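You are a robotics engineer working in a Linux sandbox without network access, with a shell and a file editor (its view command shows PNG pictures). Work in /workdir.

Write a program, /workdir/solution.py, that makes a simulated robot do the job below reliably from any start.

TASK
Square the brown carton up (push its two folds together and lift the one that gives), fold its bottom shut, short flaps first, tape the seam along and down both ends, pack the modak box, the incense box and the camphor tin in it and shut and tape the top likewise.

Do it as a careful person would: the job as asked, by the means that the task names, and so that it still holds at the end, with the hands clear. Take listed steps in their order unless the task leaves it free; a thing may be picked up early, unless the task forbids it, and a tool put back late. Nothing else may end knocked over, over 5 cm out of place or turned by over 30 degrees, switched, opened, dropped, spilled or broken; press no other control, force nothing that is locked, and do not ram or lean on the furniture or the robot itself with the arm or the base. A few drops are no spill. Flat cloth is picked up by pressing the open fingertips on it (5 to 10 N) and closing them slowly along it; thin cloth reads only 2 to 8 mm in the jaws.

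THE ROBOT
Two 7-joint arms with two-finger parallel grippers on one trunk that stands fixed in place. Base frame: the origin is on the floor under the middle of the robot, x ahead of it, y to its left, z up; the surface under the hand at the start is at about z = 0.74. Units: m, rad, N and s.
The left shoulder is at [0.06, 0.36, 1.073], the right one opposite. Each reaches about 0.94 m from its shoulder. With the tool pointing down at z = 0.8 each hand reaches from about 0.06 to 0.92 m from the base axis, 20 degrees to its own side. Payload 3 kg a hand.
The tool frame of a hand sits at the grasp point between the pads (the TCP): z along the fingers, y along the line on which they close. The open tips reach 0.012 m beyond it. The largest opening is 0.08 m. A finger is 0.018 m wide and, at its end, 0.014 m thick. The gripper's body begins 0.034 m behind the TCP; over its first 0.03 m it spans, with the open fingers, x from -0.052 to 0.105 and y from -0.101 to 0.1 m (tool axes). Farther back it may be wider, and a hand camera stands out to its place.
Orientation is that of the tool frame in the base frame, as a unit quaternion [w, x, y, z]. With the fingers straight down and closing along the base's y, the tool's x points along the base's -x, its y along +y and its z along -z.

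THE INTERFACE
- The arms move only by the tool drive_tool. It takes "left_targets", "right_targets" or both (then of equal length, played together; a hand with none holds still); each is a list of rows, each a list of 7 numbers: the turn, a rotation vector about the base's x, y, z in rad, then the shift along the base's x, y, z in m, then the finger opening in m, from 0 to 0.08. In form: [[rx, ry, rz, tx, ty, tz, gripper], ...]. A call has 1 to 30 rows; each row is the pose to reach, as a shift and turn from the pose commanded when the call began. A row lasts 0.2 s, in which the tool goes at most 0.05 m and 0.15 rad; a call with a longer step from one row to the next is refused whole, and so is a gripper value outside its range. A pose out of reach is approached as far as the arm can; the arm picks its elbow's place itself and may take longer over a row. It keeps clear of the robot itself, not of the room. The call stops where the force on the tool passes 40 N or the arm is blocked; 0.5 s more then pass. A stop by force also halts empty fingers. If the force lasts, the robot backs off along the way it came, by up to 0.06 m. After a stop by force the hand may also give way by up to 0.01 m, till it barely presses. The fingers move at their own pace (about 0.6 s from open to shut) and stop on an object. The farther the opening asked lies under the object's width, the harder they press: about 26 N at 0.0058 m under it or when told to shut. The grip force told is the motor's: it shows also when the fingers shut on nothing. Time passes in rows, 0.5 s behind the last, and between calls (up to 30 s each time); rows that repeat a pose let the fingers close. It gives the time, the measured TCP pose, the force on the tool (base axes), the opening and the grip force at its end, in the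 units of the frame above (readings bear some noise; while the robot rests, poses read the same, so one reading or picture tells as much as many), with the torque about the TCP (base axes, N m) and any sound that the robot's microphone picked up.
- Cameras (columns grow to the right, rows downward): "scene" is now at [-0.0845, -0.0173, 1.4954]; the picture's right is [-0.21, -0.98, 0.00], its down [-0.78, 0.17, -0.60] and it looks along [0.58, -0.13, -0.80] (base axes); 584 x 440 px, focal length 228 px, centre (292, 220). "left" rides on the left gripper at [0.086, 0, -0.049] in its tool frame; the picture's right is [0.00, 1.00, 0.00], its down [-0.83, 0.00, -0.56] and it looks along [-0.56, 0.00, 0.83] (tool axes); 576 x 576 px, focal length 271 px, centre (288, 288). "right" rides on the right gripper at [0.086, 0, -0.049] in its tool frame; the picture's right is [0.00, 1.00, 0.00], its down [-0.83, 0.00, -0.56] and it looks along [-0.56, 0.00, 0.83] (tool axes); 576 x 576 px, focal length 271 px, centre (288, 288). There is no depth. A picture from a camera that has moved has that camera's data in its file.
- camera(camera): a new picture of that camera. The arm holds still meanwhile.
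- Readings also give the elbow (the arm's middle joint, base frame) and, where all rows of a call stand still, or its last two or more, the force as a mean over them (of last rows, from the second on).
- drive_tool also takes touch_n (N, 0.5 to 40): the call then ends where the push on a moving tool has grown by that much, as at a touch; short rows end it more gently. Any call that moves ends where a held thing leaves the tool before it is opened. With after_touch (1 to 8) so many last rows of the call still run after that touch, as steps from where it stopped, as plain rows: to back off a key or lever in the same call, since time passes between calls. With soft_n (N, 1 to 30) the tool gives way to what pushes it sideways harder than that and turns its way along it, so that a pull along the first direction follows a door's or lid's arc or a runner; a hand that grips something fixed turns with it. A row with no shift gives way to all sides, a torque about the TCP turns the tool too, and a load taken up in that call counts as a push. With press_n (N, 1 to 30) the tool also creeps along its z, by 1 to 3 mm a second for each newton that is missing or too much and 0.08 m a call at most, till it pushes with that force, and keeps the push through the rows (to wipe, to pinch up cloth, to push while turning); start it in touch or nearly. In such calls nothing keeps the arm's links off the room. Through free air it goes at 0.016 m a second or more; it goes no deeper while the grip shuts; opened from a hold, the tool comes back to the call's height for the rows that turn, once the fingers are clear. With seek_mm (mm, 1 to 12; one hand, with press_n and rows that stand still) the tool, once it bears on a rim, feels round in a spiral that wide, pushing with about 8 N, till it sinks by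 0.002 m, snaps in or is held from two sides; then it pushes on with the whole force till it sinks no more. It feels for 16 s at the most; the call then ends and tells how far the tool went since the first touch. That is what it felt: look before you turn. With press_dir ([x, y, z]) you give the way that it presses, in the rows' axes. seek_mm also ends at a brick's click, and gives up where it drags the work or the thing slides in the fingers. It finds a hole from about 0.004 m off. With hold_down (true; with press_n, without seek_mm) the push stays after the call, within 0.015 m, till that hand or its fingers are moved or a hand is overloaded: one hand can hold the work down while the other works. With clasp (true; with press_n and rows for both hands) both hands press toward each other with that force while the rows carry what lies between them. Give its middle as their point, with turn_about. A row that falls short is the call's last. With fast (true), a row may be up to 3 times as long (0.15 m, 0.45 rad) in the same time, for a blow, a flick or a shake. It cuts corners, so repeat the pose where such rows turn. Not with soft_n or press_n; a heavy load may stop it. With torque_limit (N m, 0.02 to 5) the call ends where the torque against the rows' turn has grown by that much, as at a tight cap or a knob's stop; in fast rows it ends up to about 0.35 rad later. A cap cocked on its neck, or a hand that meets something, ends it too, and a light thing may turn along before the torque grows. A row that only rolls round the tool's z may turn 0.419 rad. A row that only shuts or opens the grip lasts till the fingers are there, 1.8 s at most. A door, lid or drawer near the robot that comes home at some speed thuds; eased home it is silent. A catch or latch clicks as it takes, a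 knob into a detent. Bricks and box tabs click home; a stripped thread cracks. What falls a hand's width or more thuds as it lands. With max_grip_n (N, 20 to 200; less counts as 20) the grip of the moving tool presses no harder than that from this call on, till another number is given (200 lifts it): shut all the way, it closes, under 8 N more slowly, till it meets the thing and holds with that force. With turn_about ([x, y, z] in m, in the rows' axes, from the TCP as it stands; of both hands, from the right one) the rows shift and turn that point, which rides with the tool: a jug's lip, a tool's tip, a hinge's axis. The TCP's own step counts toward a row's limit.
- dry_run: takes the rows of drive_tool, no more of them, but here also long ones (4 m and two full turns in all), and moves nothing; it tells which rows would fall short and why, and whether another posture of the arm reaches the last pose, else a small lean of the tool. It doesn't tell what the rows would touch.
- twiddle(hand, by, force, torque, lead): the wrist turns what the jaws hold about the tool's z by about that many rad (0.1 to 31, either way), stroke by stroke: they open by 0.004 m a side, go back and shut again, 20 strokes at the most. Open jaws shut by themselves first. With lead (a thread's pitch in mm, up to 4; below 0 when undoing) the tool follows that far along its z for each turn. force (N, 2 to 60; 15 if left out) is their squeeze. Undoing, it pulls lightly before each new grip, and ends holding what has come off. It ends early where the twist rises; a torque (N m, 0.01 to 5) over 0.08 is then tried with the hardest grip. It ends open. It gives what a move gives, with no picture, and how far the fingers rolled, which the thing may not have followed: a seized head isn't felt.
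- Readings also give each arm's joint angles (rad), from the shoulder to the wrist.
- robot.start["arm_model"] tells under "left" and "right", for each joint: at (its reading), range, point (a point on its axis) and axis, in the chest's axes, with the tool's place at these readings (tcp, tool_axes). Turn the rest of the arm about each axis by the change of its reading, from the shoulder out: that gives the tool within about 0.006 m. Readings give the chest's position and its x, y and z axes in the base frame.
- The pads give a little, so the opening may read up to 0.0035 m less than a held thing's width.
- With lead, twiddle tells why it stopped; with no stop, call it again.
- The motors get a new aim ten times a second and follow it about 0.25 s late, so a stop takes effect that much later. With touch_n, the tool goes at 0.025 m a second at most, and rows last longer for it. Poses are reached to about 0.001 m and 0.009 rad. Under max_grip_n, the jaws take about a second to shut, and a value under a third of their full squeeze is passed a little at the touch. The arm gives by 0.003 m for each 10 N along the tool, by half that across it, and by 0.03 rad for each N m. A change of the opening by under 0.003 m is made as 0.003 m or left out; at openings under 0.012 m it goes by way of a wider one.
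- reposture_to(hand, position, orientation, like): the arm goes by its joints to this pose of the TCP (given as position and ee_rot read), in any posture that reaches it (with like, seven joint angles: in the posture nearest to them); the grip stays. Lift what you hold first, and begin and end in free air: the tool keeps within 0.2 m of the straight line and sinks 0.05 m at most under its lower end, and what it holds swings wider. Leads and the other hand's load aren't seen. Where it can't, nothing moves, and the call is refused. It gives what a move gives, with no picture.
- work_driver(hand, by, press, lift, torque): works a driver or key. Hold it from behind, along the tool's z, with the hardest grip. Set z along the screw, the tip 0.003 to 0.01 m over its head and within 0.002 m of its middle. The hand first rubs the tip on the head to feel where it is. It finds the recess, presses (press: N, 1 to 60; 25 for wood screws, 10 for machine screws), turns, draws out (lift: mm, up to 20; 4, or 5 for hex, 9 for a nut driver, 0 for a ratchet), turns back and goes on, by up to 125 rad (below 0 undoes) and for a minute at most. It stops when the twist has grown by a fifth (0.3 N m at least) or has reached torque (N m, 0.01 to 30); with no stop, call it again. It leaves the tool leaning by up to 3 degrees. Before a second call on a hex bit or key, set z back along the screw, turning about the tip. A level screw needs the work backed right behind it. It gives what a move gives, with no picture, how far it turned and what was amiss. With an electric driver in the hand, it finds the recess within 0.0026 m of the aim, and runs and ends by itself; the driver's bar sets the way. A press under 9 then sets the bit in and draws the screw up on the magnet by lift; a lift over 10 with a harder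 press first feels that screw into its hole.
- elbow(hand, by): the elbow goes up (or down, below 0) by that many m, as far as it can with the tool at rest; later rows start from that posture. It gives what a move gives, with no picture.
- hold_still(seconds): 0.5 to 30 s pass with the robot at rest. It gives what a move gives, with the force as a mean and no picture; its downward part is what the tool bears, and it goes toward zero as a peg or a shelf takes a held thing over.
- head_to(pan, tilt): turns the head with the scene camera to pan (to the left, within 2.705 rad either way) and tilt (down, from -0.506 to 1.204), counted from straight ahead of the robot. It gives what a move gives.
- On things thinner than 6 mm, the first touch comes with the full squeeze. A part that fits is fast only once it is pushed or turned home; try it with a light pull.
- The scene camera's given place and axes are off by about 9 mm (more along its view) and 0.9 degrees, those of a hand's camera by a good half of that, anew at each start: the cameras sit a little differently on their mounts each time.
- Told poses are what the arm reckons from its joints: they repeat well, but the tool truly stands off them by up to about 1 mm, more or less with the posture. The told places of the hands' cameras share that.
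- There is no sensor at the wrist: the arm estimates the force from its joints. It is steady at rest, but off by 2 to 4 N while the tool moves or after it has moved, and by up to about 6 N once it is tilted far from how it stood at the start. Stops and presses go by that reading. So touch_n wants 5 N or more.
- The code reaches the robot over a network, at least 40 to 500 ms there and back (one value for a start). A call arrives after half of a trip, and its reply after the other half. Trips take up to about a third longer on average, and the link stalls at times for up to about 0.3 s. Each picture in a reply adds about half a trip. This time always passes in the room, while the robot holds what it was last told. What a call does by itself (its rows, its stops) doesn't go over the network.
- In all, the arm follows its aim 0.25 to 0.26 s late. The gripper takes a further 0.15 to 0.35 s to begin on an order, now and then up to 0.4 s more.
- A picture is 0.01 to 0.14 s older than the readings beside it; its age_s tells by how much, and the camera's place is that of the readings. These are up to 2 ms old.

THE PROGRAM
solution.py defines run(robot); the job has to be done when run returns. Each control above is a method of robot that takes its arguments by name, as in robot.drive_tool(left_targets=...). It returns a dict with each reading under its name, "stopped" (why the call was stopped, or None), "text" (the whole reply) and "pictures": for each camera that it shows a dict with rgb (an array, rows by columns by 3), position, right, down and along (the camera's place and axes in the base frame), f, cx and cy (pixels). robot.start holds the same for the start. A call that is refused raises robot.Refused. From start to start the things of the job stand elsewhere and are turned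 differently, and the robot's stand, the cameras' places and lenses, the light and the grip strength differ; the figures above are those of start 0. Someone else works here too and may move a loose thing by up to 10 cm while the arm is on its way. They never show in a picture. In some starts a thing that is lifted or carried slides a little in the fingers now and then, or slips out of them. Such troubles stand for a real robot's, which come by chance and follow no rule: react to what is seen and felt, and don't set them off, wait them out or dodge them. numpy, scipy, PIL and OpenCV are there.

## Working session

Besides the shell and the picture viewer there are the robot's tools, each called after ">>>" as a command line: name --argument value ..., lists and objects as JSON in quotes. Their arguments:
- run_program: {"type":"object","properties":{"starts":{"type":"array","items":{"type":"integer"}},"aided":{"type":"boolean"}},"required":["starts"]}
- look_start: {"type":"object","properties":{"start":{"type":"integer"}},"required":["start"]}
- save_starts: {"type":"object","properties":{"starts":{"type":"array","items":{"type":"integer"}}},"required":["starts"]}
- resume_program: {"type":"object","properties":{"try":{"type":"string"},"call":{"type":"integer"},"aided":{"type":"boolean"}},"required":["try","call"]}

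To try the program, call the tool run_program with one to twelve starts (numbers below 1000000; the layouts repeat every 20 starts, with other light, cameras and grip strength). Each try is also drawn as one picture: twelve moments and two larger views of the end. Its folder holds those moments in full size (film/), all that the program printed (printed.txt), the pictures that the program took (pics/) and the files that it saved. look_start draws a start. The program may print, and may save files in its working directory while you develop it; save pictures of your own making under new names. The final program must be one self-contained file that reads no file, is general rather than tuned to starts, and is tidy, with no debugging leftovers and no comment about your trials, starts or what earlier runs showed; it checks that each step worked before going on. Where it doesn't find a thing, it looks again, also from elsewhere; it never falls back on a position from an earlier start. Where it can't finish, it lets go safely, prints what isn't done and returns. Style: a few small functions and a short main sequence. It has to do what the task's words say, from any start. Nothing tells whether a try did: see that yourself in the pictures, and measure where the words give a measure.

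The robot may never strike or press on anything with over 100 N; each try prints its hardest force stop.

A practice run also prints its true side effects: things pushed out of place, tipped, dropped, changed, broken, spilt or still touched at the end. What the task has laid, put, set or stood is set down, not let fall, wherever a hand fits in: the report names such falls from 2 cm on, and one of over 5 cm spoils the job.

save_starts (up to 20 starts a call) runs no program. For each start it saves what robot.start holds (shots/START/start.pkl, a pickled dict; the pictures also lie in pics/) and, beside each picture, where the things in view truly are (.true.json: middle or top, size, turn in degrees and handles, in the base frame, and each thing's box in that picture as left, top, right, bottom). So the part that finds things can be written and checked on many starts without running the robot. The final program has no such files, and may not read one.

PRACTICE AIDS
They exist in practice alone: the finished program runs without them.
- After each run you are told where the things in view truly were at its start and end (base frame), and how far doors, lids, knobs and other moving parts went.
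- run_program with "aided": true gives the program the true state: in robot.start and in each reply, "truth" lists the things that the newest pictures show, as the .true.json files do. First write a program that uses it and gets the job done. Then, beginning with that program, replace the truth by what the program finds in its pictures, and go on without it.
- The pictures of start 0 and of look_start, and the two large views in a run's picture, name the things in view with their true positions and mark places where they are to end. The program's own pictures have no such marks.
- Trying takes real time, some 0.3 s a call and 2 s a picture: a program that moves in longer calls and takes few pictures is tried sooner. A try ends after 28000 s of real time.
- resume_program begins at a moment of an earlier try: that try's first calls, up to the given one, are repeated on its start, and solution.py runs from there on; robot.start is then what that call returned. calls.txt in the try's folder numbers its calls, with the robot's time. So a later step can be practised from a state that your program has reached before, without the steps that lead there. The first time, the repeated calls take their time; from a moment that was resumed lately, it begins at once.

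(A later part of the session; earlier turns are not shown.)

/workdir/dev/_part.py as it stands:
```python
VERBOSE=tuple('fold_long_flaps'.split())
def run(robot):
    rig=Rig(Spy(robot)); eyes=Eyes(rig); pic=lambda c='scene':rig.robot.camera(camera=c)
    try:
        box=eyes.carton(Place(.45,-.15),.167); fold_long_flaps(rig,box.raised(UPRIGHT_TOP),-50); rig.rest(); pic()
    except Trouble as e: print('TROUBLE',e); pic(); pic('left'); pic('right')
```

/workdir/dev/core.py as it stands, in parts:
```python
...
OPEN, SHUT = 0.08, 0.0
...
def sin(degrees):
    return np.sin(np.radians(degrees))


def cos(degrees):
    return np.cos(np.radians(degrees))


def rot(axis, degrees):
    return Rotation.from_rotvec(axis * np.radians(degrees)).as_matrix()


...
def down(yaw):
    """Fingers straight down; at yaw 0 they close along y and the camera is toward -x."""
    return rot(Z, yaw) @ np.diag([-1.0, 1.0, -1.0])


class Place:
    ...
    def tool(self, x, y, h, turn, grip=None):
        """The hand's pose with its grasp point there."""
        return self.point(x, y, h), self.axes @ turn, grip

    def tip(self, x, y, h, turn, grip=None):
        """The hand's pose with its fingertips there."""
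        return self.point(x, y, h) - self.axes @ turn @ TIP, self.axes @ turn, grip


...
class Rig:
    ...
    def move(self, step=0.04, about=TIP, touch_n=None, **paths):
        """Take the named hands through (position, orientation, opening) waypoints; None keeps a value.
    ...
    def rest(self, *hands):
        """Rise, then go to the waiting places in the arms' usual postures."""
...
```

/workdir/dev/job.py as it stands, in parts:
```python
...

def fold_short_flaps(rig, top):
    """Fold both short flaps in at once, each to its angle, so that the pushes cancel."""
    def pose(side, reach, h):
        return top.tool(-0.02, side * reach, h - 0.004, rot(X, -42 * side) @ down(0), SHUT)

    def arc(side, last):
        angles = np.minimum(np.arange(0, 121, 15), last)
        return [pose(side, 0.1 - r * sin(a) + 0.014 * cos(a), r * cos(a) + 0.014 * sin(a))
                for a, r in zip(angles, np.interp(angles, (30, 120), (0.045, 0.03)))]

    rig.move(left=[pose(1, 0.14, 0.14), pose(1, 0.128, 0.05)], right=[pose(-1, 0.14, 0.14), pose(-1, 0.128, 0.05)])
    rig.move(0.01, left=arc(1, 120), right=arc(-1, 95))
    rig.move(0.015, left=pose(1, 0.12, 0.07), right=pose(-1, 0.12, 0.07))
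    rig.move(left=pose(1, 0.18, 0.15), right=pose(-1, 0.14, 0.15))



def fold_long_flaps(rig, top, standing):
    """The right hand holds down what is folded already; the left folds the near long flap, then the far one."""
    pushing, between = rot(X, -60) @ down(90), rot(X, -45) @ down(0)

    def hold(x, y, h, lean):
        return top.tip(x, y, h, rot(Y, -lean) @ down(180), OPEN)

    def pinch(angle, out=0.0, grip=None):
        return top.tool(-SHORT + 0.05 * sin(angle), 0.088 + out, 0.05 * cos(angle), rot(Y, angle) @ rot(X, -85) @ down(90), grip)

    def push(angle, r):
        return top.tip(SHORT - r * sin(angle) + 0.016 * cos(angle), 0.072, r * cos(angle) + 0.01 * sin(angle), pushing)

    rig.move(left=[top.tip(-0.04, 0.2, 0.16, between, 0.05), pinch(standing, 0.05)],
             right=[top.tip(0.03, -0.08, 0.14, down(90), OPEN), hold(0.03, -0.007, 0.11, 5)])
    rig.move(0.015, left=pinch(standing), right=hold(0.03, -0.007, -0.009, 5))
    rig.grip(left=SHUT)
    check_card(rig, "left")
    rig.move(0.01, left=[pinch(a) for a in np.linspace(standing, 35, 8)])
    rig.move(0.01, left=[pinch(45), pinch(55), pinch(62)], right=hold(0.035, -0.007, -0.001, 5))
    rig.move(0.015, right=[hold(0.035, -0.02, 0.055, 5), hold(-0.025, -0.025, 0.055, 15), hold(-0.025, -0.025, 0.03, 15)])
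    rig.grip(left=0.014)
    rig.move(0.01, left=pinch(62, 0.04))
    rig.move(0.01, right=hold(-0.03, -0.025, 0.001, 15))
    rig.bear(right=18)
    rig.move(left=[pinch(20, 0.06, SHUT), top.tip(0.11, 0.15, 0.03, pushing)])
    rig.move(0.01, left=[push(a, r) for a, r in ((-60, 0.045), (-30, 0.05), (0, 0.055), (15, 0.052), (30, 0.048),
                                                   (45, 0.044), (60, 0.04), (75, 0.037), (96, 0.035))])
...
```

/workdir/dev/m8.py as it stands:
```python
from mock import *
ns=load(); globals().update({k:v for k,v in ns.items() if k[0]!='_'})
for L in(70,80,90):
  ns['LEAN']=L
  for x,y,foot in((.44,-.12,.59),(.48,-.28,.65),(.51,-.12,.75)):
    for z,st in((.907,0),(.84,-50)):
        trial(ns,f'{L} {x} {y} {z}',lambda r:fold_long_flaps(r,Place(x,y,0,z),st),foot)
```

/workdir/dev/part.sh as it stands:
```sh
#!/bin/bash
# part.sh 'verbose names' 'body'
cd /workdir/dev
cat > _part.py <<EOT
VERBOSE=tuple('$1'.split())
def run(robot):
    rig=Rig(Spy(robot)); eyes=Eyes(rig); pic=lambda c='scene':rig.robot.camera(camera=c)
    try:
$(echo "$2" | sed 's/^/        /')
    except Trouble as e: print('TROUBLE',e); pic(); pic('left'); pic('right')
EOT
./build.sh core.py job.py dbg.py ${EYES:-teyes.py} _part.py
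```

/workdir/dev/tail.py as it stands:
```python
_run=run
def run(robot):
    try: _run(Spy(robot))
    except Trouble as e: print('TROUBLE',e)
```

View /workdir/pics/a.png

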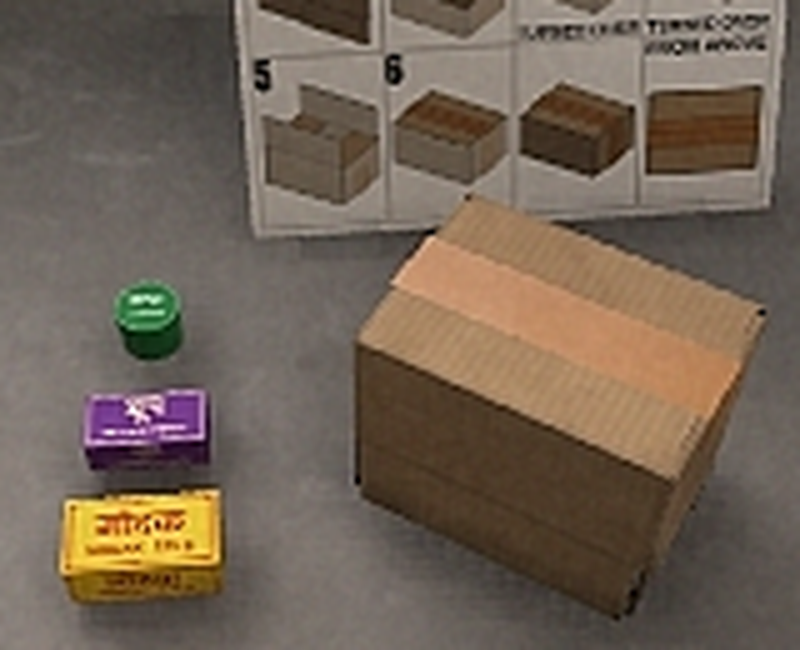

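>>> run_program --starts '[15]' --aided true

```text
start 15: the program ran to its end; ended at 491 s after 199 calls; force stops 1, the hardest at 40 N; side effects: prasad carton back top is still touched; prasad carton front top is still touched; picture: runs/048_start15/film.png
truly, at the start (base frame, m): modak box middle [0.37, 0.11, 0.76], turned -90.0 degrees; brown carton inside top [0.417, -0.13, 0.813], turned -90.0 degrees; incense box middle [0.47, 0.11, 0.755], turned -90.0 degrees; camphor tin middle [0.57, 0.11, 0.757], turned -90.0 degrees; carton leaflet middle [0.76, -0.18, 0.873], turned -90.0 degrees; brown carton back top flap middle [0.543, -0.27, 0.751], turned to 0.0 degrees (shut 90.0, open 0.0); brown carton back wall middle [0.46, -0.27, 0.751], turned to 178.0 degrees (shut 90.0, open 0.0); brown carton front top flap middle [0.543, -0.13, 0.742], turned to 0.0 degrees (shut 90.0, open 0.0); red tape gun middle [0.47, -0.5, 0.769], turned 10.0 degrees; brown carton left top flap middle [0.539, -0.1, 0.748], turned to 0.0 degrees (shut 90.0, open 0.0); brown carton back bottom flap middle [0.376, -0.27, 0.751], turned to 0.0 degrees (shut 90.0, open 0.0); brown carton left wall middle [0.46, -0.1, 0.748], turned to 2.0 degrees (shut 90.0, open 0.0); brown carton front bottom flap middle [0.376, -0.13, 0.742], turned to 0.0 degrees (shut 90.0, open 0.0); brown carton left bottom flap middle [0.38, -0.1, 0.748], turned to 0.0 degrees (shut 90.0, open 0.0)
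truly, at the end (base frame, m): brown carton middle [0.517, -0.153, 0.79], turned -98.0 degrees; modak box middle [0.444, -0.19, 0.767], turned -100.0 degrees; incense box middle [0.445, -0.191, 0.802], turned -100.0 degrees; camphor tin middle [0.46, -0.108, 0.765], turned -170.0 degrees; brown carton back top flap middle [0.41, -0.144, 0.838], turned to 89.5 degrees (shut 90.0, open 0.0); brown carton right top flap middle [0.435, -0.212, 0.834], turned to 89.7 degrees (shut 90.0, open 0.0); brown carton back wall middle [0.374, -0.14, 0.79], turned to 92.5 degrees (shut 90.0, open 0.0); brown carton front top flap middle [0.51, -0.152, 0.873], turned to 12.3 degrees (shut 90.0, open 0.0); brown carton left top flap middle [0.456, -0.081, 0.834], turned to 89.6 degrees (shut 90.0, open 0.0); brown carton right wall middle [0.432, -0.247, 0.79], turned to 87.5 degrees (shut 90.0, open 0.0); brown carton back bottom flap middle [0.41, -0.144, 0.742], turned to 90.0 degrees (shut 90.0, open 0.0); brown carton right bottom flap middle [0.436, -0.212, 0.745], turned to 89.7 degrees (shut 90.0, open 0.0); brown carton left wall middle [0.459, -0.046, 0.79], turned to 87.5 degrees (shut 90.0, open 0.0); brown carton front bottom flap middle [0.482, -0.148, 0.742], turned to 90.0 degrees (shut 90.0, open 0.0); brown carton left bottom flap middle [0.456, -0.081, 0.745], turned to 89.7 degrees (shut 90.0, open 0.0); carton leaflet middle [0.76, -0.18, 0.873], turned -90.0 degrees
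truly, parts that move: brown carton back top flap turns from 90 (shut) to 0 (open) degrees: 0 at the start, -95.6 to 90.3 on the way, 89.5 at the end; brown carton back wall turns from 90 (shut) to 0 (open) degrees: 178 at the start, 45 to 178 on the way, 92.5 at the end; brown carton front top flap turns from 90 (shut) to 0 (open) degrees: 0 at the start, -99.1 to 12.3 on the way, 12.3 at the end; brown carton left top flap turns from 90 (shut) to 0 (open) degrees: 0 at the start, -1.7 to 120 on the way, 89.6 at the end; brown carton back bottom flap turns from 90 (shut) to 0 (open) degrees: 0 at the start, -10.1 to 90.3 on the way, 90 at the end; brown carton left wall turns from 90 (shut) to 0 (open) degrees: 2 at the start, 2 to 135 on the way, 87.5 at the end; brown carton front bottom flap turns from 90 (shut) to 0 (open) degrees: 0 at the start, -0.5 to 90.3 on the way, 90 at the end; brown carton left bottom flap turns from 90 (shut) to 0 (open) degrees: 0 at the start, -11.3 to 122.3 on the way, 89.7 at the end
layout 15
slide 4-12 F10/11 (0.417,-0.082,0.813,0) 
square_up 16-25 F25/26 (0.417,-0.117,0.813,0) 
stand_upt 27-34 F13/2 (0.480,-0.101,0.901,0) 
set_squar 34-41 F13/13 r(0.12, 4) (0.454,-0.148,0.901,1) 
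   box 0.454 -0.148 1.0 (goal 0.450 -0.150 0.0)
fold_shor 45-49 F12/4 (0.455,-0.136,0.859,1) lbf=64 rbf=51 rw=87
fold_long 49-65 F11/17 (0.449,-0.137,0.859,-1) bbf=45 fbf=53 lbf=89 rbf=88 rw=87
   box 0.449 -0.137 -1.0 (goal 0.454 -0.148 1.0)
slide 69-75 F12/16 (0.414,-0.159,0.859,-36) bbf=51 fbf=53 lbf=89 rbf=89
   box 0.414 -0.159 -36.0 (goal 0.415 -0.160 -33.0)
take_gun 80-84 F2/6 (0.414,-0.159,0.859,-36) bbf=51 fbf=53 lbf=89 rbf=89 rw=88
tape_seam 84-108 F20/20 l(0.11, 1) (0.413,-0.158,0.859,-36) bbf=90 fbf=90 lbf=90 rbf=90 rw=87 93:rip 94:rip 99:rip, rip, rip, rip, rip 101:rip 102:rip 103:snap
lay_gun 108-112 F3/6 (0.413,-0.158,0.859,-36) bbf=90 fbf=90 lbf=90 rbf=90 rw=87
   box 0.413 -0.158 -36.0 (goal 0.414 -0.159 -36.0)
slide 116-121 F11/14 (0.450,-0.150,0.859,-1) bbf=90 fbf=90 rbf=90 rw=87
   box 0.450 -0.150 -1.0 (goal 0.450 -0.150 0.0)
turn_over 125-137 F14/14 (0.455,-0.148,0.790,-3) bbf=90 fbf=90 lbf=90
   box 0.455 -0.148 -3.0 (goal 0.450 -0.150 -1.0)
spread_lo 141-145 F10/13 (0.454,-0.147,0.790,-1) btf=-48 ftf=-50 lbf=90 rw=87
pack 149-157 F17/2 (0.452,-0.147,0.790,-1) btf=-48 fbf=90 ftf=-50 lbf=90 rbf=90 rw=87
pack 160-168 F19/2 (0.451,-0.146,0.790,-1) btf=-48 fbf=90 ftf=-50 lbf=90 rw=87
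pack 171-179 F18/2 l(0.12, 7) (0.451,-0.146,0.790,-1) btf=-48 fbf=90 ftf=-50 lbf=90 rw=87
   box 0.451 -0.146 -1.0 (goal 0.455 -0.148 -3.0)
fold_shor 182-186 F9/7 (0.452,-0.135,0.790,-2) btf=-48 fbf=90 ftf=-50 lbf=90 ltf=62 rtf=52 rw=87
  [199] l [ 0.535 -0.062  0.896] F[-0.  1.  0.] w0.000 r [ 0.417 -0.171  0.854] F[-2. -0.  4.] w0.080 (0.446,-0.143,0.790,-8) btf=90 fbf=90 ftf=12 lbf=90 ltf=90 rtf=90 rw=88 stopped in row 18 (right hand): the force on the tool passed its limit at 40 N (the readings are from after the stop); the commanded pose is now the measured one
     q [array([ 0.69,  0.45, -0.12,  2.08,  1.72,  0.87,  0.72]), array([ 0.28,  0.04,  0.08,  2.77, -0.9 ,  0.13, -1.86])]
fold_long 186-199 F15/22 (0.446,-0.143,0.790,-8) btf=90 fbf=90 ftf=12 lbf=90 ltf=90 rtf=90 rw=88
TROUBLE stopped in row 18 (right hand): the force on the tool passed its limit at 40 N (the readings are from after the stop); the commanded pose is now the measured one
```

```bash
cd /workdir/dev; python3 - <<'EOF'
s=open('job.py').read()
a=s.index('def fold_short_flaps('); b=s.index('def fold_long_flaps(')
s=s[:a]+'''def fold_short_flaps(rig, top):
    """Fold both short flaps in at once, so that the pushes cancel."""
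    def pose(side, reach, h):
        return top.tool(-0.02, side * reach, h - 0.004, rot(X, -42 * side) @ down(0), SHUT)

    def play(step, *points):
        rig.move(step, left=[pose(1, *point) for point in points], right=[pose(-1, *point) for point in points])

    angles = np.linspace(0, 102, 8)
    play(0.04, (0.14, 0.14), (0.128, 0.05))
    play(0.01, *((0.1 - r * sin(a) + 0.014 * cos(a), r * cos(a) + 0.014 * sin(a))
                 for a, r in zip(angles, np.interp(angles, (30, 120), (0.045, 0.03)))))
    play(0.015, (0.12, 0.07))
    play(0.04, (0.16, 0.15))


'''+s[b:]
s=s.replace("pushing, between = rot(X, -60) @ down(90)","pushing, between = rot(X, -80) @ down(90)")
s=s.replace("0.016 * cos(angle), 0.072, r * cos(angle)","0.018 * cos(angle), 0.075, r * cos(angle)")
s=s.replace("hold(0.03, -0.007,","hold(0.03, 0,").replace("hold(0.035, -0.007,","hold(0.035, 0,")
open('job.py','w').write(s)
EOF
sed -i 's/(70,80,90)/(85,)/' m8.py; python3 m8.py; ./build.sh core.py job.py dbg.py teyes.py tail.py
```

```text
85 0.44 -0.12 0.907    L[0.31 j4 1] R[0.2 j4 13] arms[0.022 hand hand 2] leaf[0.053 l.hand 11] self[0.106 up fb r 9]
85 0.44 -0.12 0.84     L[0.27 j4 1] R[0.15 j6 9] arms[0.022 hand hand 4] leaf[0.013 l.hand 11] self[0.088 up fb r 9]
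85 0.48 -0.28 0.907    L[0.54 j4 1] R[0.12 j4 13] arms[0.022 hand hand 2] leaf[0.069 l.hand 11] self[0.094 up fb r 13]
85 0.48 -0.28 0.84     L[0.41 j5 2] R[-0.02 j6 9] arms[0.022 hand hand 4] leaf[0.029 l.hand 11] self[0.082 up fb r 9]
85 0.51 -0.12 0.907    L[0.5 j4 1] R[0.32 j6 9] arms[0.022 hand hand 2] leaf[0.126 l.hand 11] self[0.132 up fb r 9]
85 0.51 -0.12 0.84     L[0.45 j4 1] R[0.16 j6 9] arms[0.022 hand hand 4] leaf[0.086 l.hand 11] self[0.121 up fb r 9]
```

>>> run_program --starts '[15]' --aided true

```text
start 15: the program ran to its end; ended at 621 s after 247 calls; force stops 0; side effects: none; picture: runs/049_start15/film.png
truly, at the start (base frame, m): modak box middle [0.37, 0.11, 0.76], turned -90.0 degrees; brown carton inside top [0.417, -0.13, 0.813], turned -90.0 degrees; incense box middle [0.47, 0.11, 0.755], turned -90.0 degrees; camphor tin middle [0.57, 0.11, 0.757], turned -90.0 degrees; carton leaflet middle [0.76, -0.18, 0.873], turned -90.0 degrees; brown carton back top flap middle [0.543, -0.27, 0.751], turned to 0.0 degrees (shut 90.0, open 0.0); brown carton back wall middle [0.46, -0.27, 0.751], turned to 178.0 degrees (shut 90.0, open 0.0); brown carton front top flap middle [0.543, -0.13, 0.742], turned to 0.0 degrees (shut 90.0, open 0.0); red tape gun middle [0.47, -0.5, 0.769], turned 10.0 degrees; brown carton left top flap middle [0.539, -0.1, 0.748], turned to 0.0 degrees (shut 90.0, open 0.0); brown carton back bottom flap middle [0.376, -0.27, 0.751], turned to 0.0 degrees (shut 90.0, open 0.0); brown carton left wall middle [0.46, -0.1, 0.748], turned to 2.0 degrees (shut 90.0, open 0.0); brown carton front bottom flap middle [0.376, -0.13, 0.742], turned to 0.0 degrees (shut 90.0, open 0.0); brown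 carton left bottom flap middle [0.38, -0.1, 0.748], turned to 0.0 degrees (shut 90.0, open 0.0)
truly, at the end (base frame, m): brown carton middle [0.475, -0.2, 0.79], turned -124.0 degrees; incense box middle [0.393, -0.203, 0.802], turned -125.0 degrees; camphor tin middle [0.442, -0.139, 0.764], turned 165.0 degrees; red tape gun middle [0.469, -0.501, 0.769], turned 10.0 degrees; brown carton right top flap middle [0.376, -0.217, 0.834], turned to 89.7 degrees (shut 90.0, open 0.0); brown carton left top flap middle [0.452, -0.108, 0.834], turned to 89.7 degrees (shut 90.0, open 0.0); brown carton right wall middle [0.357, -0.247, 0.79], turned to 87.4 degrees (shut 90.0, open 0.0); brown carton front top flap middle [0.445, -0.18, 0.838], turned to 90.0 degrees (shut 90.0, open 0.0); brown carton back top flap middle [0.382, -0.145, 0.838], turned to 90.0 degrees (shut 90.0, open 0.0); brown carton back wall middle [0.352, -0.125, 0.79], turned to 92.6 degrees (shut 90.0, open 0.0)
truly, parts that move: brown carton back top flap turns from 90 (shut) to 0 (open) degrees: 0 at the start, -95.5 to 90.3 on the way, 90 at the end; brown carton back wall turns from 90 (shut) to 0 (open) degrees: 178 at the start, 45 to 178 on the way, 92.6 at the end; brown carton front top flap turns from 90 (shut) to 0 (open) degrees: 0 at the start, -98.6 to 90.3 on the way, 90 at the end; brown carton left top flap turns from 90 (shut) to 0 (open) degrees: 0 at the start, -1.6 to 107.6 on the way, 89.7 at the end; brown carton back bottom flap turns from 90 (shut) to 0 (open) degrees: 0 at the start, -9.2 to 90.3 on the way, 90.1 at the end; brown carton left wall turns from 90 (shut) to 0 (open) degrees: 2 at the start, 2 to 135 on the way, 87.4 at the end; brown carton front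 bottom flap turns from 90 (shut) to 0 (open) degrees: 0 at the start, -0.7 to 90.3 on the way, 90 at the end; brown carton left bottom flap turns from 90 (shut) to 0 (open) degrees: 0 at the start, -11.5 to 108.9 on the way, 89.7 at the end
layout 15
slide 4-11 F10/11 (0.418,-0.082,0.813,0) 
square_up 15-24 F27/25 (0.417,-0.118,0.813,0) 
stand_upt 26-33 F15/2 (0.478,-0.102,0.901,0) 
set_squar 33-40 F10/13 r(0.12, 4) (0.453,-0.145,0.901,1) 
   box 0.453 -0.145 1.0 (goal 0.450 -0.150 0.0)
fold_shor 44-48 F7/5 (0.452,-0.146,0.859,1) lbf=56 rbf=54 rw=88
fold_long 48-64 F11/17 (0.443,-0.154,0.859,-1) bbf=44 fbf=53 lbf=89 rbf=88 rw=87
   box 0.443 -0.154 -1.0 (goal 0.453 -0.145 1.0)
slide 68-73 F12/13 (0.415,-0.159,0.859,-35) bbf=50 fbf=53 lbf=89 rbf=88
   box 0.415 -0.159 -35.0 (goal 0.415 -0.160 -33.0)
take_gun 78-82 F2/5 (0.415,-0.159,0.859,-35) bbf=50 fbf=53 lbf=89 rbf=88 rw=88
tape_seam 82-106 F21/18 l(0.12, 1) (0.414,-0.158,0.859,-35) bbf=90 fbf=90 lbf=90 rbf=90 rw=87 91:rip 92:rip 97:rip, rip, rip, rip, rip 100:rip, rip 101:snap
lay_gun 106-110 F3/6 (0.414,-0.158,0.859,-35) bbf=90 fbf=90 lbf=90 rbf=90 rw=87
   box 0.414 -0.158 -35.0 (goal 0.415 -0.159 -35.0)
slide 114-120 F11/13 (0.450,-0.149,0.859,-1) bbf=90 fbf=90 rbf=90 rw=87
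   box 0.450 -0.149 -1.0 (goal 0.450 -0.150 0.0)
turn_over 124-135 F12/11 (0.457,-0.148,0.790,-3) bbf=90 fbf=90 lbf=90
   box 0.457 -0.148 -3.0 (goal 0.450 -0.149 -1.0)
spread_lo 139-143 F10/11 (0.456,-0.147,0.790,-2) btf=-48 ftf=-50 lbf=90 rw=87
pack 147-155 F17/3 (0.455,-0.147,0.790,-2) btf=-48 fbf=90 ftf=-50 lbf=90 rbf=90 rw=87
pack 158-166 F18/2 (0.455,-0.147,0.790,-2) btf=-48 fbf=90 ftf=-50 lbf=90 rw=87
pack 169-177 F19/2 l(0.13, 7) (0.455,-0.147,0.790,-2) btf=-48 fbf=90 ftf=-50 lbf=90 rw=87
   box 0.455 -0.147 -2.0 (goal 0.457 -0.148 -3.0)
fold_shor 180-184 F7/11 (0.455,-0.146,0.790,-3) btf=-48 fbf=90 ftf=-49 lbf=90 ltf=55 rtf=53 rw=87
fold_long 184-199 F11/19 (0.445,-0.153,0.790,-2) btf=50 fbf=90 ftf=41 lbf=90 ltf=88 rtf=89 rw=87
   box 0.445 -0.153 -2.0 (goal 0.455 -0.147 -2.0)
slide 203-208 F14/14 (0.415,-0.160,0.790,-34) btf=50 ftf=47 ltf=88 rtf=89
   box 0.415 -0.160 -34.0 (goal 0.415 -0.160 -33.0)
take_gun 213-217 F3/4 (0.415,-0.160,0.790,-34) btf=50 ftf=47 ltf=88 rtf=89 rw=87
tape_seam 217-239 F21/19 (0.415,-0.160,0.790,-34) btf=90 ftf=90 ltf=90 rtf=90 rw=87 227:rip 230:rip, rip, rip, rip, rip 233:rip, rip, snap, rip 234:snap
lay_gun 239-243 F2/7 (0.415,-0.160,0.790,-34) btf=90 ftf=90 ltf=90 rtf=90 rw=87
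   box 0.413 -0.163 -33.8 (goal 0.415 -0.160 -34.0)
```

```bash
cd /workdir/dev; cat >> dbg.py <<'EOF'
def inspect(rig,top):
    rig.move(left=top.tip(0,.15,.16,down(-90),OPEN),right=top.tip(0,-.15,.16,down(90),OPEN))
    rig.move(left=top.tip(0,.135,.03,rot(X,-12)@down(-90),OPEN),right=top.tip(0.02,-.135,.03,rot(X,5)@down(90),OPEN))
    rig.robot.camera(camera='left'); rig.robot.camera(camera='right')
    rig.move(left=top.tip(0,.15,.16,down(-90),OPEN),right=top.tip(0,-.15,.16,down(90),OPEN))
    rig.rest()
EOF
cat mont.py; ./part.sh '' 'box=eyes.carton(Place(.45,-.15),.167); inspect(rig,box.raised(UPRIGHT_TOP))'
```

```text
import sys,glob
from PIL import Image, ImageDraw
out=sys.argv[1]; cols=int(sys.argv[2]); sc=float(sys.argv[3]); fs=sys.argv[4:]
ims=[Image.open(f).convert('RGB') for f in fs]
ims=[im.resize((int(im.width*sc),int(im.height*sc)),Image.LANCZOS) for im in ims]
w=max(i.width for i in ims);h=max(i.height for i in ims)
M=Image.new('RGB',(w*cols,h*((len(ims)+cols-1)//cols)))
for i,im in enumerate(ims):
    ImageDraw.Draw(im).text((3,3),fs[i].split('/')[-1],fill=(255,255,0),stroke_width=1,stroke_fill=(0,0,0)); M.paste(im,((i%cols)*w,(i//cols)*h))
M.save('/workdir/pics/'+out+'.png')
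```

>>> resume_program --try "049_start15" --call 246 --aided true

```text
start 15: the program ran to its end; ended at 637 s after 9 calls; force stops 0; side effects: none; picture: runs/050_start15/film.png
truly, at the start (base frame, m): modak box middle [0.37, 0.11, 0.76], turned -90.0 degrees; brown carton inside top [0.417, -0.13, 0.813], turned -90.0 degrees; incense box middle [0.47, 0.11, 0.755], turned -90.0 degrees; camphor tin middle [0.57, 0.11, 0.757], turned -90.0 degrees; carton leaflet middle [0.76, -0.18, 0.873], turned -90.0 degrees; brown carton back top flap middle [0.543, -0.27, 0.751], turned to 0.0 degrees (shut 90.0, open 0.0); brown carton back wall middle [0.46, -0.27, 0.751], turned to 178.0 degrees (shut 90.0, open 0.0); brown carton front top flap middle [0.543, -0.13, 0.742], turned to 0.0 degrees (shut 90.0, open 0.0); red tape gun middle [0.47, -0.5, 0.769], turned 10.0 degrees; brown carton left top flap middle [0.539, -0.1, 0.748], turned to 0.0 degrees (shut 90.0, open 0.0); brown carton back bottom flap middle [0.376, -0.27, 0.751], turned to 0.0 degrees (shut 90.0, open 0.0); brown carton left wall middle [0.46, -0.1, 0.748], turned to 2.0 degrees (shut 90.0, open 0.0); brown carton front bottom flap middle [0.376, -0.13, 0.742], turned to 0.0 degrees (shut 90.0, open 0.0); brown carton left bottom flap middle [0.38, -0.1, 0.748], turned to 0.0 degrees (shut 90.0, open 0.0)
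truly, at the end (base frame, m): brown carton middle [0.476, -0.201, 0.79], turned -124.0 degrees; red tape gun middle [0.47, -0.5, 0.769], turned 10.0 degrees; brown carton right top flap middle [0.376, -0.217, 0.834], turned to 89.9 degrees (shut 90.0, open 0.0); brown carton left top flap middle [0.453, -0.109, 0.834], turned to 89.9 degrees (shut 90.0, open 0.0); brown carton right wall middle [0.358, -0.248, 0.79], turned to 87.4 degrees (shut 90.0, open 0.0); brown carton left wall middle [0.472, -0.079, 0.79], turned to 87.4 degrees (shut 90.0, open 0.0); brown carton front top flap middle [0.446, -0.181, 0.838], turned to 90.3 degrees (shut 90.0, open 0.0); brown carton back top flap middle [0.383, -0.146, 0.838], turned to 90.3 degrees (shut 90.0, open 0.0); brown carton back wall middle [0.354, -0.126, 0.79], turned to 92.6 degrees (shut 90.0, open 0.0)
truly, parts that move: brown carton back top flap turns from 90 (shut) to 0 (open) degrees: 0 at the start, -96.3 to 90.3 on the way, 90.3 at the end; brown carton back wall turns from 90 (shut) to 0 (open) degrees: 178 at the start, 45 to 178 on the way, 92.6 at the end; brown carton front top flap turns from 90 (shut) to 0 (open) degrees: 0 at the start, -97.8 to 90.3 on the way, 90.3 at the end; brown carton left top flap turns from 90 (shut) to 0 (open) degrees: 0 at the start, -1.6 to 108.2 on the way, 89.9 at the end; brown carton back bottom flap turns from 90 (shut) to 0 (open) degrees: 0 at the start, -9.2 to 90.3 on the way, 90 at the end; brown carton left wall turns from 90 (shut) to 0 (open) degrees: 2 at the start, 2 to 135 on the way, 87.4 at the end; brown carton front bottom flap turns from 90 (shut) to 0 (open) degrees: 0 at the start, -0.7 to 90.3 on the way, 90 at the end; brown carton left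 bottom flap turns from 90 (shut) to 0 (open) degrees: 0 at the start, -11.5 to 108.9 on the way, 89.7 at the end
   box 0.415 -0.164 -34.0 (goal 0.450 -0.150 0.0)
```

```bash
cd /workdir/dev; ls ../runs/050_start15/pics; python3 mont.py a 2 1.3 $(ls ../runs/050_start15/pics/*left.png | tail -1) $(ls ../runs/050_start15/pics/*right.png | tail -1)
```

```text
293_scene.json
293_scene.png
296_left.json
296_left.png
297_right.json
297_right.png
```

View /workdir/pics/a.png

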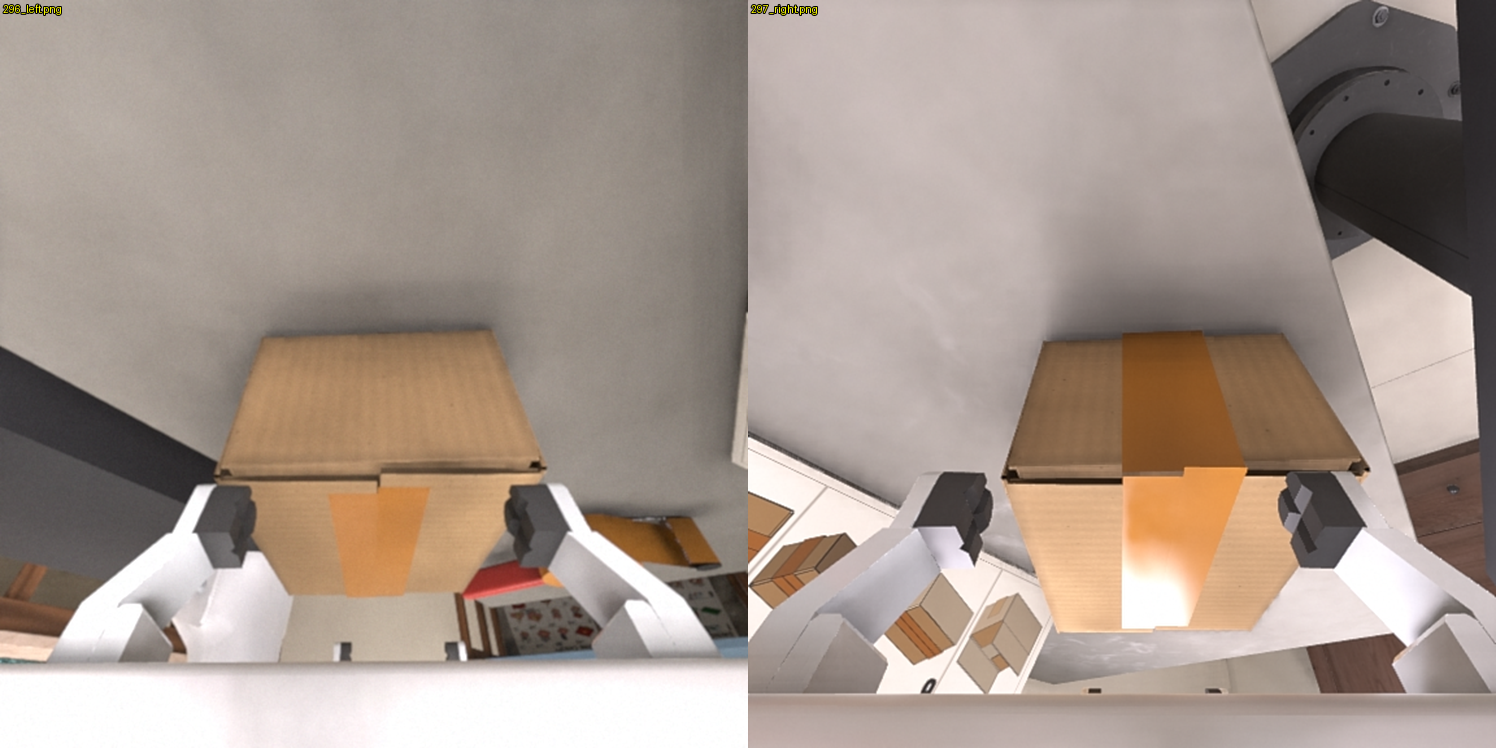

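```bash
cd /workdir/dev; cat e13.py e14.py e15.py | cut -c1-220; ./part.sh 'tape_seam' 'box=Place(.415,-.159,-35); rig.aim["right"][2]=0; tape_seam(rig,box.raised(UPTURNED_TOP))'
```

```text
def run(robot):
    b = Bot(robot)
    def rep(t): print(t, 'FL', b.force('left'),'FR', b.force('right'),[l[:90] for l in b.last['text'].split('\n') if 'sound' in l or 'heard' in l],end=''); b.tr()
    C=V(.452,-.164,.907); Q=rot(Z,-45)
    def P(x,y,h,R,g=None): return C+Q@V(x,y,h)-Q@R@V(0,0,.012),Q@R,g   # fingertip
    # drag the carton by pressing its flaps flat
    A2=down(-90)
    b.go(left=[P(0,.05,.12,A2,.08),P(0,0,.07,A2)]); b.go(left=P(0,0,-.004,A2),step=.01); rep('press')
    C=V(.42,-.16,.907); Q=rot(Z,-32)
    b.go(left=P(0,0,-.002,A2),step=.01,turn=.05); rep('drag')
    b.go(left=[P(0,0,.07,A2),P(-.05,.1,.15,A2)],step=.02)
    c,yaw=b.box(); print(c,yaw); C=V(c[0],c[1],.907); Q=rot(Z,yaw); T=-Q@Y
    t=20; Rg=rot(Y,-t)@np.diag([-1,1,-1.]); G0=rot(Z,10)
    pg=V(.381,-.533,.769)+.04*G0@X
    RL=rot(Z,-45)@rot(Y,-35)@down(0)
    b.go(left=[P(-.12,.05,.15,RL)],right=[(pg+V(0,0,.25),G0@Rg,.06),(pg+V(0,0,.06),)]); b.go(right=(pg,),step=.015); b.go(right=(None,None,0.)); b.go(right=(pg+V(0,0,.3),))
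    def G(s,h,be):
        u=-Z*np.cos(be*D)-T*np.sin(be*D); v=-T*np.cos(be*D)+Z*np.sin(be*D); M=np.column_stack([u,v,np.cross(u,v)])
        return C+T*s+Z*h-.195*u+.034*v, M@Rg
    b.go(right=[G(.05,.1,0),G(-.14,.08,-10),G(-.14,-.045,-15)]); b.show()
    if b.go(left=[P(-.05,-.055,.12,RL),P(0,-.055,.06,RL)]): return
    b.show()
    b.go(left=P(0,-.055,.02,RL),step=.01); rep('a')
    b.go(left=P(0,-.055,.003,RL),step=.01); rep('b')
    b.go(left=P(0,-.055,-.003,RL),step=.01); rep('c'); b.pic('scene'); b.pic('left'); b.pic('right')
    b.gun=True; b.pic('scene'); rep('')
def run(robot):
    b = Bot(robot); b.gun=True
    def rep(t): print(t, 'FL', (Q.T@b.force('left')).round(0),'FR', (Q.T@b.force('right')).round(0),(Q.T@V(*b.last['right_ft_torque'])).round(1),b.last['right_gripper_width'],[l[6:40] for l in b.last['text'].split('\n') 
    C=V(.417,-.158,.907); Q=rot(Z,-33); T=-Q@Y
    def P(x,y,h,R,g=None): return C+Q@V(x,y,h)-Q@R@V(0,0,.012),Q@R,g   # fingertip
    t=20; Rg=rot(Y,-t)@np.diag([-1,1,-1.])
    def G(s,h,be):
        u=-Z*np.cos(be*D)-T*np.sin(be*D); v=-T*np.cos(be*D)+Z*np.sin(be*D); M=np.column_stack([u,v,np.cross(u,v)])
        return C+T*s+Z*h-.195*u+.034*v, M@Rg
    b.go(right=G(-.118,-.047,-15),step=.005); 
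    b.go(right=G(-.109,-.047,-15),step=.005); rep('109')
    b.go(right=G(-.109,0,-15),step=.005); rep('up')
    b.go(right=[G(-.108,.008,-15),G(-.1,.012,-15),G(-.09,.012,-15)],step=.003); rep('edge')
    b.go(right=[G(-.07,.011,-15)],step=.005); rep('top');
    b.go(right=[G(-.055,.011,-15)],step=.005); rep('top');
    b.go(right=[G(-.062,.011,-15)],step=.005); rep('back');
    b.go(right=[G(-.068,.011,-15)],step=.005); rep('back');
    RL=rot(Z,-45)@rot(Y,-35)@down(0); R2=rot(Y,-35)@down(0)
    b.go(left=P(0,-.055,.03,RL),step=.004); rep('left up')
    b.go(left=[P(-.055,-.02,.03,R2),P(-.055,-.02,-.001,R2)],step=.01); rep('side'); b.pic('left')
    for s,be in((-.03,-10),(.03,-5),(.09,0)):
        b.go(right=[G(s,.010,be)],step=.008); rep(s)
    b.pic('scene'); b.pic('left')
def run(robot):
    b = Bot(robot); b.gun=True
    def rep(t): print(t, 'FL', (Q.T@b.force('left')).round(0),'FR', (Q.T@b.force('right')).round(0),(Q.T@V(*b.last['right_ft_torque'])).round(1),b.last['right_gripper_width'],[l[6:40] for l in b.last['text'].split('\n') 
    C=V(.417,-.158,.907); Q=rot(Z,-33); T=-Q@Y
    def P(x,y,h,R,g=None): return C+Q@V(x,y,h)-Q@R@V(0,0,.012),Q@R,g   # fingertip
    t=20; Rg=rot(Y,-t)@np.diag([-1,1,-1.])
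    def G(s,h,be):
        u=-Z*np.cos(be*D)-T*np.sin(be*D); v=-T*np.cos(be*D)+Z*np.sin(be*D); M=np.column_stack([u,v,np.cross(u,v)])
        return C+T*s+Z*h-.195*u+.034*v, M@Rg
    ab=Rg.T@V(.195,-.034,0)
    def g(L,step=.005): b.go(right=L,step=step,about=ab)
    b.go(left=(b.cmd['left'][0]-V(0,0,.007),)); rep('hold')
    g([G(.09,.011,44)],.012); rep('tilt')
    g([G(.1033+.0115*np.sin(a*D),.0115*np.cos(a*D),44) for a in (0,30,60,90)],.004); rep('corner')
    for h in (-.01,-.03,-.048): g([G(.112,h,44)]); rep(h)
    b.pic('scene')
    for be in (38,32,26,20):
        g([G(.112,-.048,be)]); rep(be)
    b.pic('scene')
    g([G(.125,-.048,25)]); rep('off')
    g([G(.16,-.04,25)]); rep('off'); b.pic('scene')
    g([G(.2,.1,10)],.03)
    p,R=b.pose('left'); b.go(left=[(p+V(0,0,.06),),(p+V(-.02,.2,.1),)]); b.pic('scene')
```

>>> resume_program --try "049_start15" --call 82 --aided true

```text
start 15: the program ran to its end; ended at 264 s after 23 calls; force stops 0; side effects: tape gun is still touched; picture: runs/051_start15/film.png
truly, at the start (base frame, m): modak box middle [0.37, 0.11, 0.76], turned -90.0 degrees; brown carton inside top [0.417, -0.13, 0.813], turned -90.0 degrees; incense box middle [0.47, 0.11, 0.755], turned -90.0 degrees; camphor tin middle [0.57, 0.11, 0.757], turned -90.0 degrees; carton leaflet middle [0.76, -0.18, 0.873], turned -90.0 degrees; brown carton back top flap middle [0.543, -0.27, 0.751], turned to 0.0 degrees (shut 90.0, open 0.0); brown carton back wall middle [0.46, -0.27, 0.751], turned to 178.0 degrees (shut 90.0, open 0.0); brown carton front top flap middle [0.543, -0.13, 0.742], turned to 0.0 degrees (shut 90.0, open 0.0); red tape gun middle [0.47, -0.5, 0.769], turned 10.0 degrees; brown carton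 left top flap middle [0.539, -0.1, 0.748], turned to 0.0 degrees (shut 90.0, open 0.0); brown carton back bottom flap middle [0.376, -0.27, 0.751], turned to 0.0 degrees (shut 90.0, open 0.0); brown carton left wall middle [0.46, -0.1, 0.748], turned to 2.0 degrees (shut 90.0, open 0.0); brown carton front bottom flap middle [0.376, -0.13, 0.742], turned to 0.0 degrees (shut 90.0, open 0.0); brown carton left bottom flap middle [0.38, -0.1, 0.748], turned to 0.0 degrees (shut 90.0, open 0.0)
truly, at the end (base frame, m): brown carton middle [0.355, -0.117, 0.859], turned -125.0 degrees; modak box middle [0.37, 0.11, 0.76], turned -90.0 degrees; brown carton inside top [0.413, -0.159, 0.901], turned -125.0 degrees; incense box middle [0.47, 0.11, 0.755], turned -90.0 degrees; camphor tin middle [0.57, 0.11, 0.757], turned -90.0 degrees; red tape gun middle [0.334, -0.29, 1.157], turned 14.0 degrees; brown carton right bottom flap middle [0.374, -0.216, 0.903], turned to 90.0 degrees (shut 90.0, open 0.0); brown carton back bottom flap middle [0.439, -0.185, 0.907], turned to 90.3 degrees (shut 90.0, open 0.0); brown carton front bottom flap middle [0.384, -0.138, 0.907], turned to 90.3 degrees (shut 90.0, open 0.0); brown carton right wall middle [0.353, -0.244, 0.859], turned to 87.3 degrees (shut 90.0, open 0.0); brown carton left top flap middle [0.471, -0.078, 0.779], turned to -1.2 degrees (shut 90.0, open 0.0); brown carton right top flap middle [0.353, -0.244, 0.779], turned to 0.9 degrees (shut 90.0, open 0.0); brown carton front top flap middle [0.355, -0.118, 0.775], turned to 1.5 degrees (shut 90.0, open 0.0)
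truly, parts that move: brown carton back top flap turns from 90 (shut) to 0 (open) degrees: 0 at the start, -1.8 to 1.9 on the way, 0.9 at the end; brown carton back wall turns from 90 (shut) to 0 (open) degrees: 178 at the start, 45 to 178 on the way, 92.7 at the end; brown carton front top flap turns from 90 (shut) to 0 (open) degrees: 0 at the start, 0 to 9.4 on the way, 1.5 at the end; brown carton left top flap turns from 90 (shut) to 0 (open) degrees: 0 at the start, -1.6 to 0 on the way, -1.2 at the end; brown carton back bottom flap turns from 90 (shut) to 0 (open) degrees: 0 at the start, -9.2 to 90.4 on the way, 90.3 at the end; brown carton left wall turns from 90 (shut) to 0 (open) degrees: 2 at the start, 2 to 135 on the way, 87.3 at the end; brown carton front bottom flap turns from 90 (shut) to 0 (open) degrees: 0 at the start, -0.7 to 90.3 on the way, 90.3 at the end; brown carton left bottom flap turns from 90 (shut) to 0 (open) degrees: 0 at the start, -11.5 to 108.9 on the way, 90 at the end
bf=90 
  [8] l [ 0.384 -0.2    0.923] F[-1. -1. 20.] w0.079 r [ 0.514 -0.017  1.1  ] F[-2.  2.  2.] w0.022 (0.414,-0.159,0.901,-35) bbf=90 fbf=90 lbf=90 
  [9] l [ 0.384 -0.2    0.923] F[-2. -0. 20.] w0.079 r [ 0.5   -0.037  1.099] F[-0.  3.  2.] w0.022 (0.414,-0.159,0.901,-35) bbf=90 fbf=90 lbf=90 
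  [10] l [ 0.382 -0.198  0.946] F[-3. -0.  0.] w0.080 r [ 0.5   -0.037  1.099] F[-0.  3.  2.] w0.022 (0.413,-0.159,0.901,-35) bbf=90 fbf=90 lbf=90 
  [11] l [ 0.353 -0.14   0.924] F[-1. -2.  6.] w0.080 r [ 0.5   -0.037  1.099] F[-1.  3.  3.] w0.022 (0.413,-0.159,0.901,-35) bbf=90 fbf=90 lbf=90 
  [12] l [ 0.354 -0.141  0.924] F[-1.  1. 14.] w0.080 r [ 0.5   -0.037  1.099] F[-1.  3.  3.] w0.022 (0.414,-0.159,0.901,-35) bbf=90 fbf=90 lbf=90 
  [13] l [ 0.354 -0.141  0.924] F[-1. -0. 17.] w0.080 r [ 0.5   -0.037  1.099] F[-1.  3.  2.] w0.022 (0.414,-0.159,0.901,-35) bbf=90 fbf=90 lbf=90 
  [14] l [ 0.354 -0.141  0.924] F[-1. -0. 17.] w0.080 r [ 0.384 -0.204  1.115] F[-2.  2. 11.] w0.022 (0.413,-0.159,0.901,-35) bbf=90 fbf=90 lbf=90 
  [15] l [ 0.354 -0.141  0.924] F[-1. -0. 17.] w0.080 r [ 0.296 -0.328  1.079] F[-2.  0.  1.] w0.022 (0.414,-0.159,0.901,-35) bbf=90 fbf=90 lbf=90 
  [16] l [ 0.354 -0.141  0.924] F[-2. -1. 17.] w0.080 r [ 0.282 -0.349  1.069] F[-3.  1.  8.] w0.023 (0.414,-0.159,0.901,-35) bbf=90 fbf=90 lbf=90 
  [17] l [ 0.354 -0.141  0.924] F[-1. -1. 17.] w0.080 r [ 0.284 -0.346  1.022] F[-2.  1. 10.] w0.030 (0.414,-0.159,0.901,-35) bbf=90 fbf=90 lbf=90 
  [18] l [ 0.354 -0.141  0.924] F[ 0. -1. 17.] w0.080 r [ 0.327 -0.285  1.057] F[-6.  2. 17.] w0.035 (0.414,-0.159,0.901,-35) bbf=90 fbf=90 lbf=90 
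  [19] l [ 0.354 -0.141  0.924] F[-1.  0. 17.] w0.080 r [ 0.294 -0.332  1.058] F[-2.  1.  2.] w0.035 (0.414,-0.159,0.901,-35) bbf=90 fbf=90 lbf=90 
  [20] l [ 0.354 -0.141  0.924] F[-0. -0. 17.] w0.080 r [ 0.312 -0.307  1.204] F[-3.  1. -4.] w0.022 (0.414,-0.159,0.901,-35) bbf=90 fbf=90 lbf=90 
  [21] l [ 0.353 -0.14   0.978] F[-2. -2. -0.] w0.080 r [ 0.313 -0.307  1.204] F[-3.  2. -4.] w0.022 (0.413,-0.159,0.901,-35) bbf=90 fbf=90 lbf=90 
  [22] l [ 0.353 -0.14   1.05 ] F[-2. -1. -1.] w0.080 r [ 0.313 -0.307  1.204] F[-3.  1. -4.] w0.022 (0.413,-0.159,0.901,-35) bbf=90 fbf=90 lbf=90 
  [23] l [0.42 0.2  1.08] F[ 1. -2.  0.] w0.080 r [ 0.312 -0.307  1.204] F[-2.  0. -5.] w0.022 (0.413,-0.159,0.901,-35) bbf=90 fbf=90 lbf=90 
tape_seam 0-23 F20/18 l(0.11, 1) (0.413,-0.159,0.901,-35) bbf=90 fbf=90 lbf=90 8:rip 9:rip 14:rip, rip, rip, rip, rip 17:rip 20:snap
```

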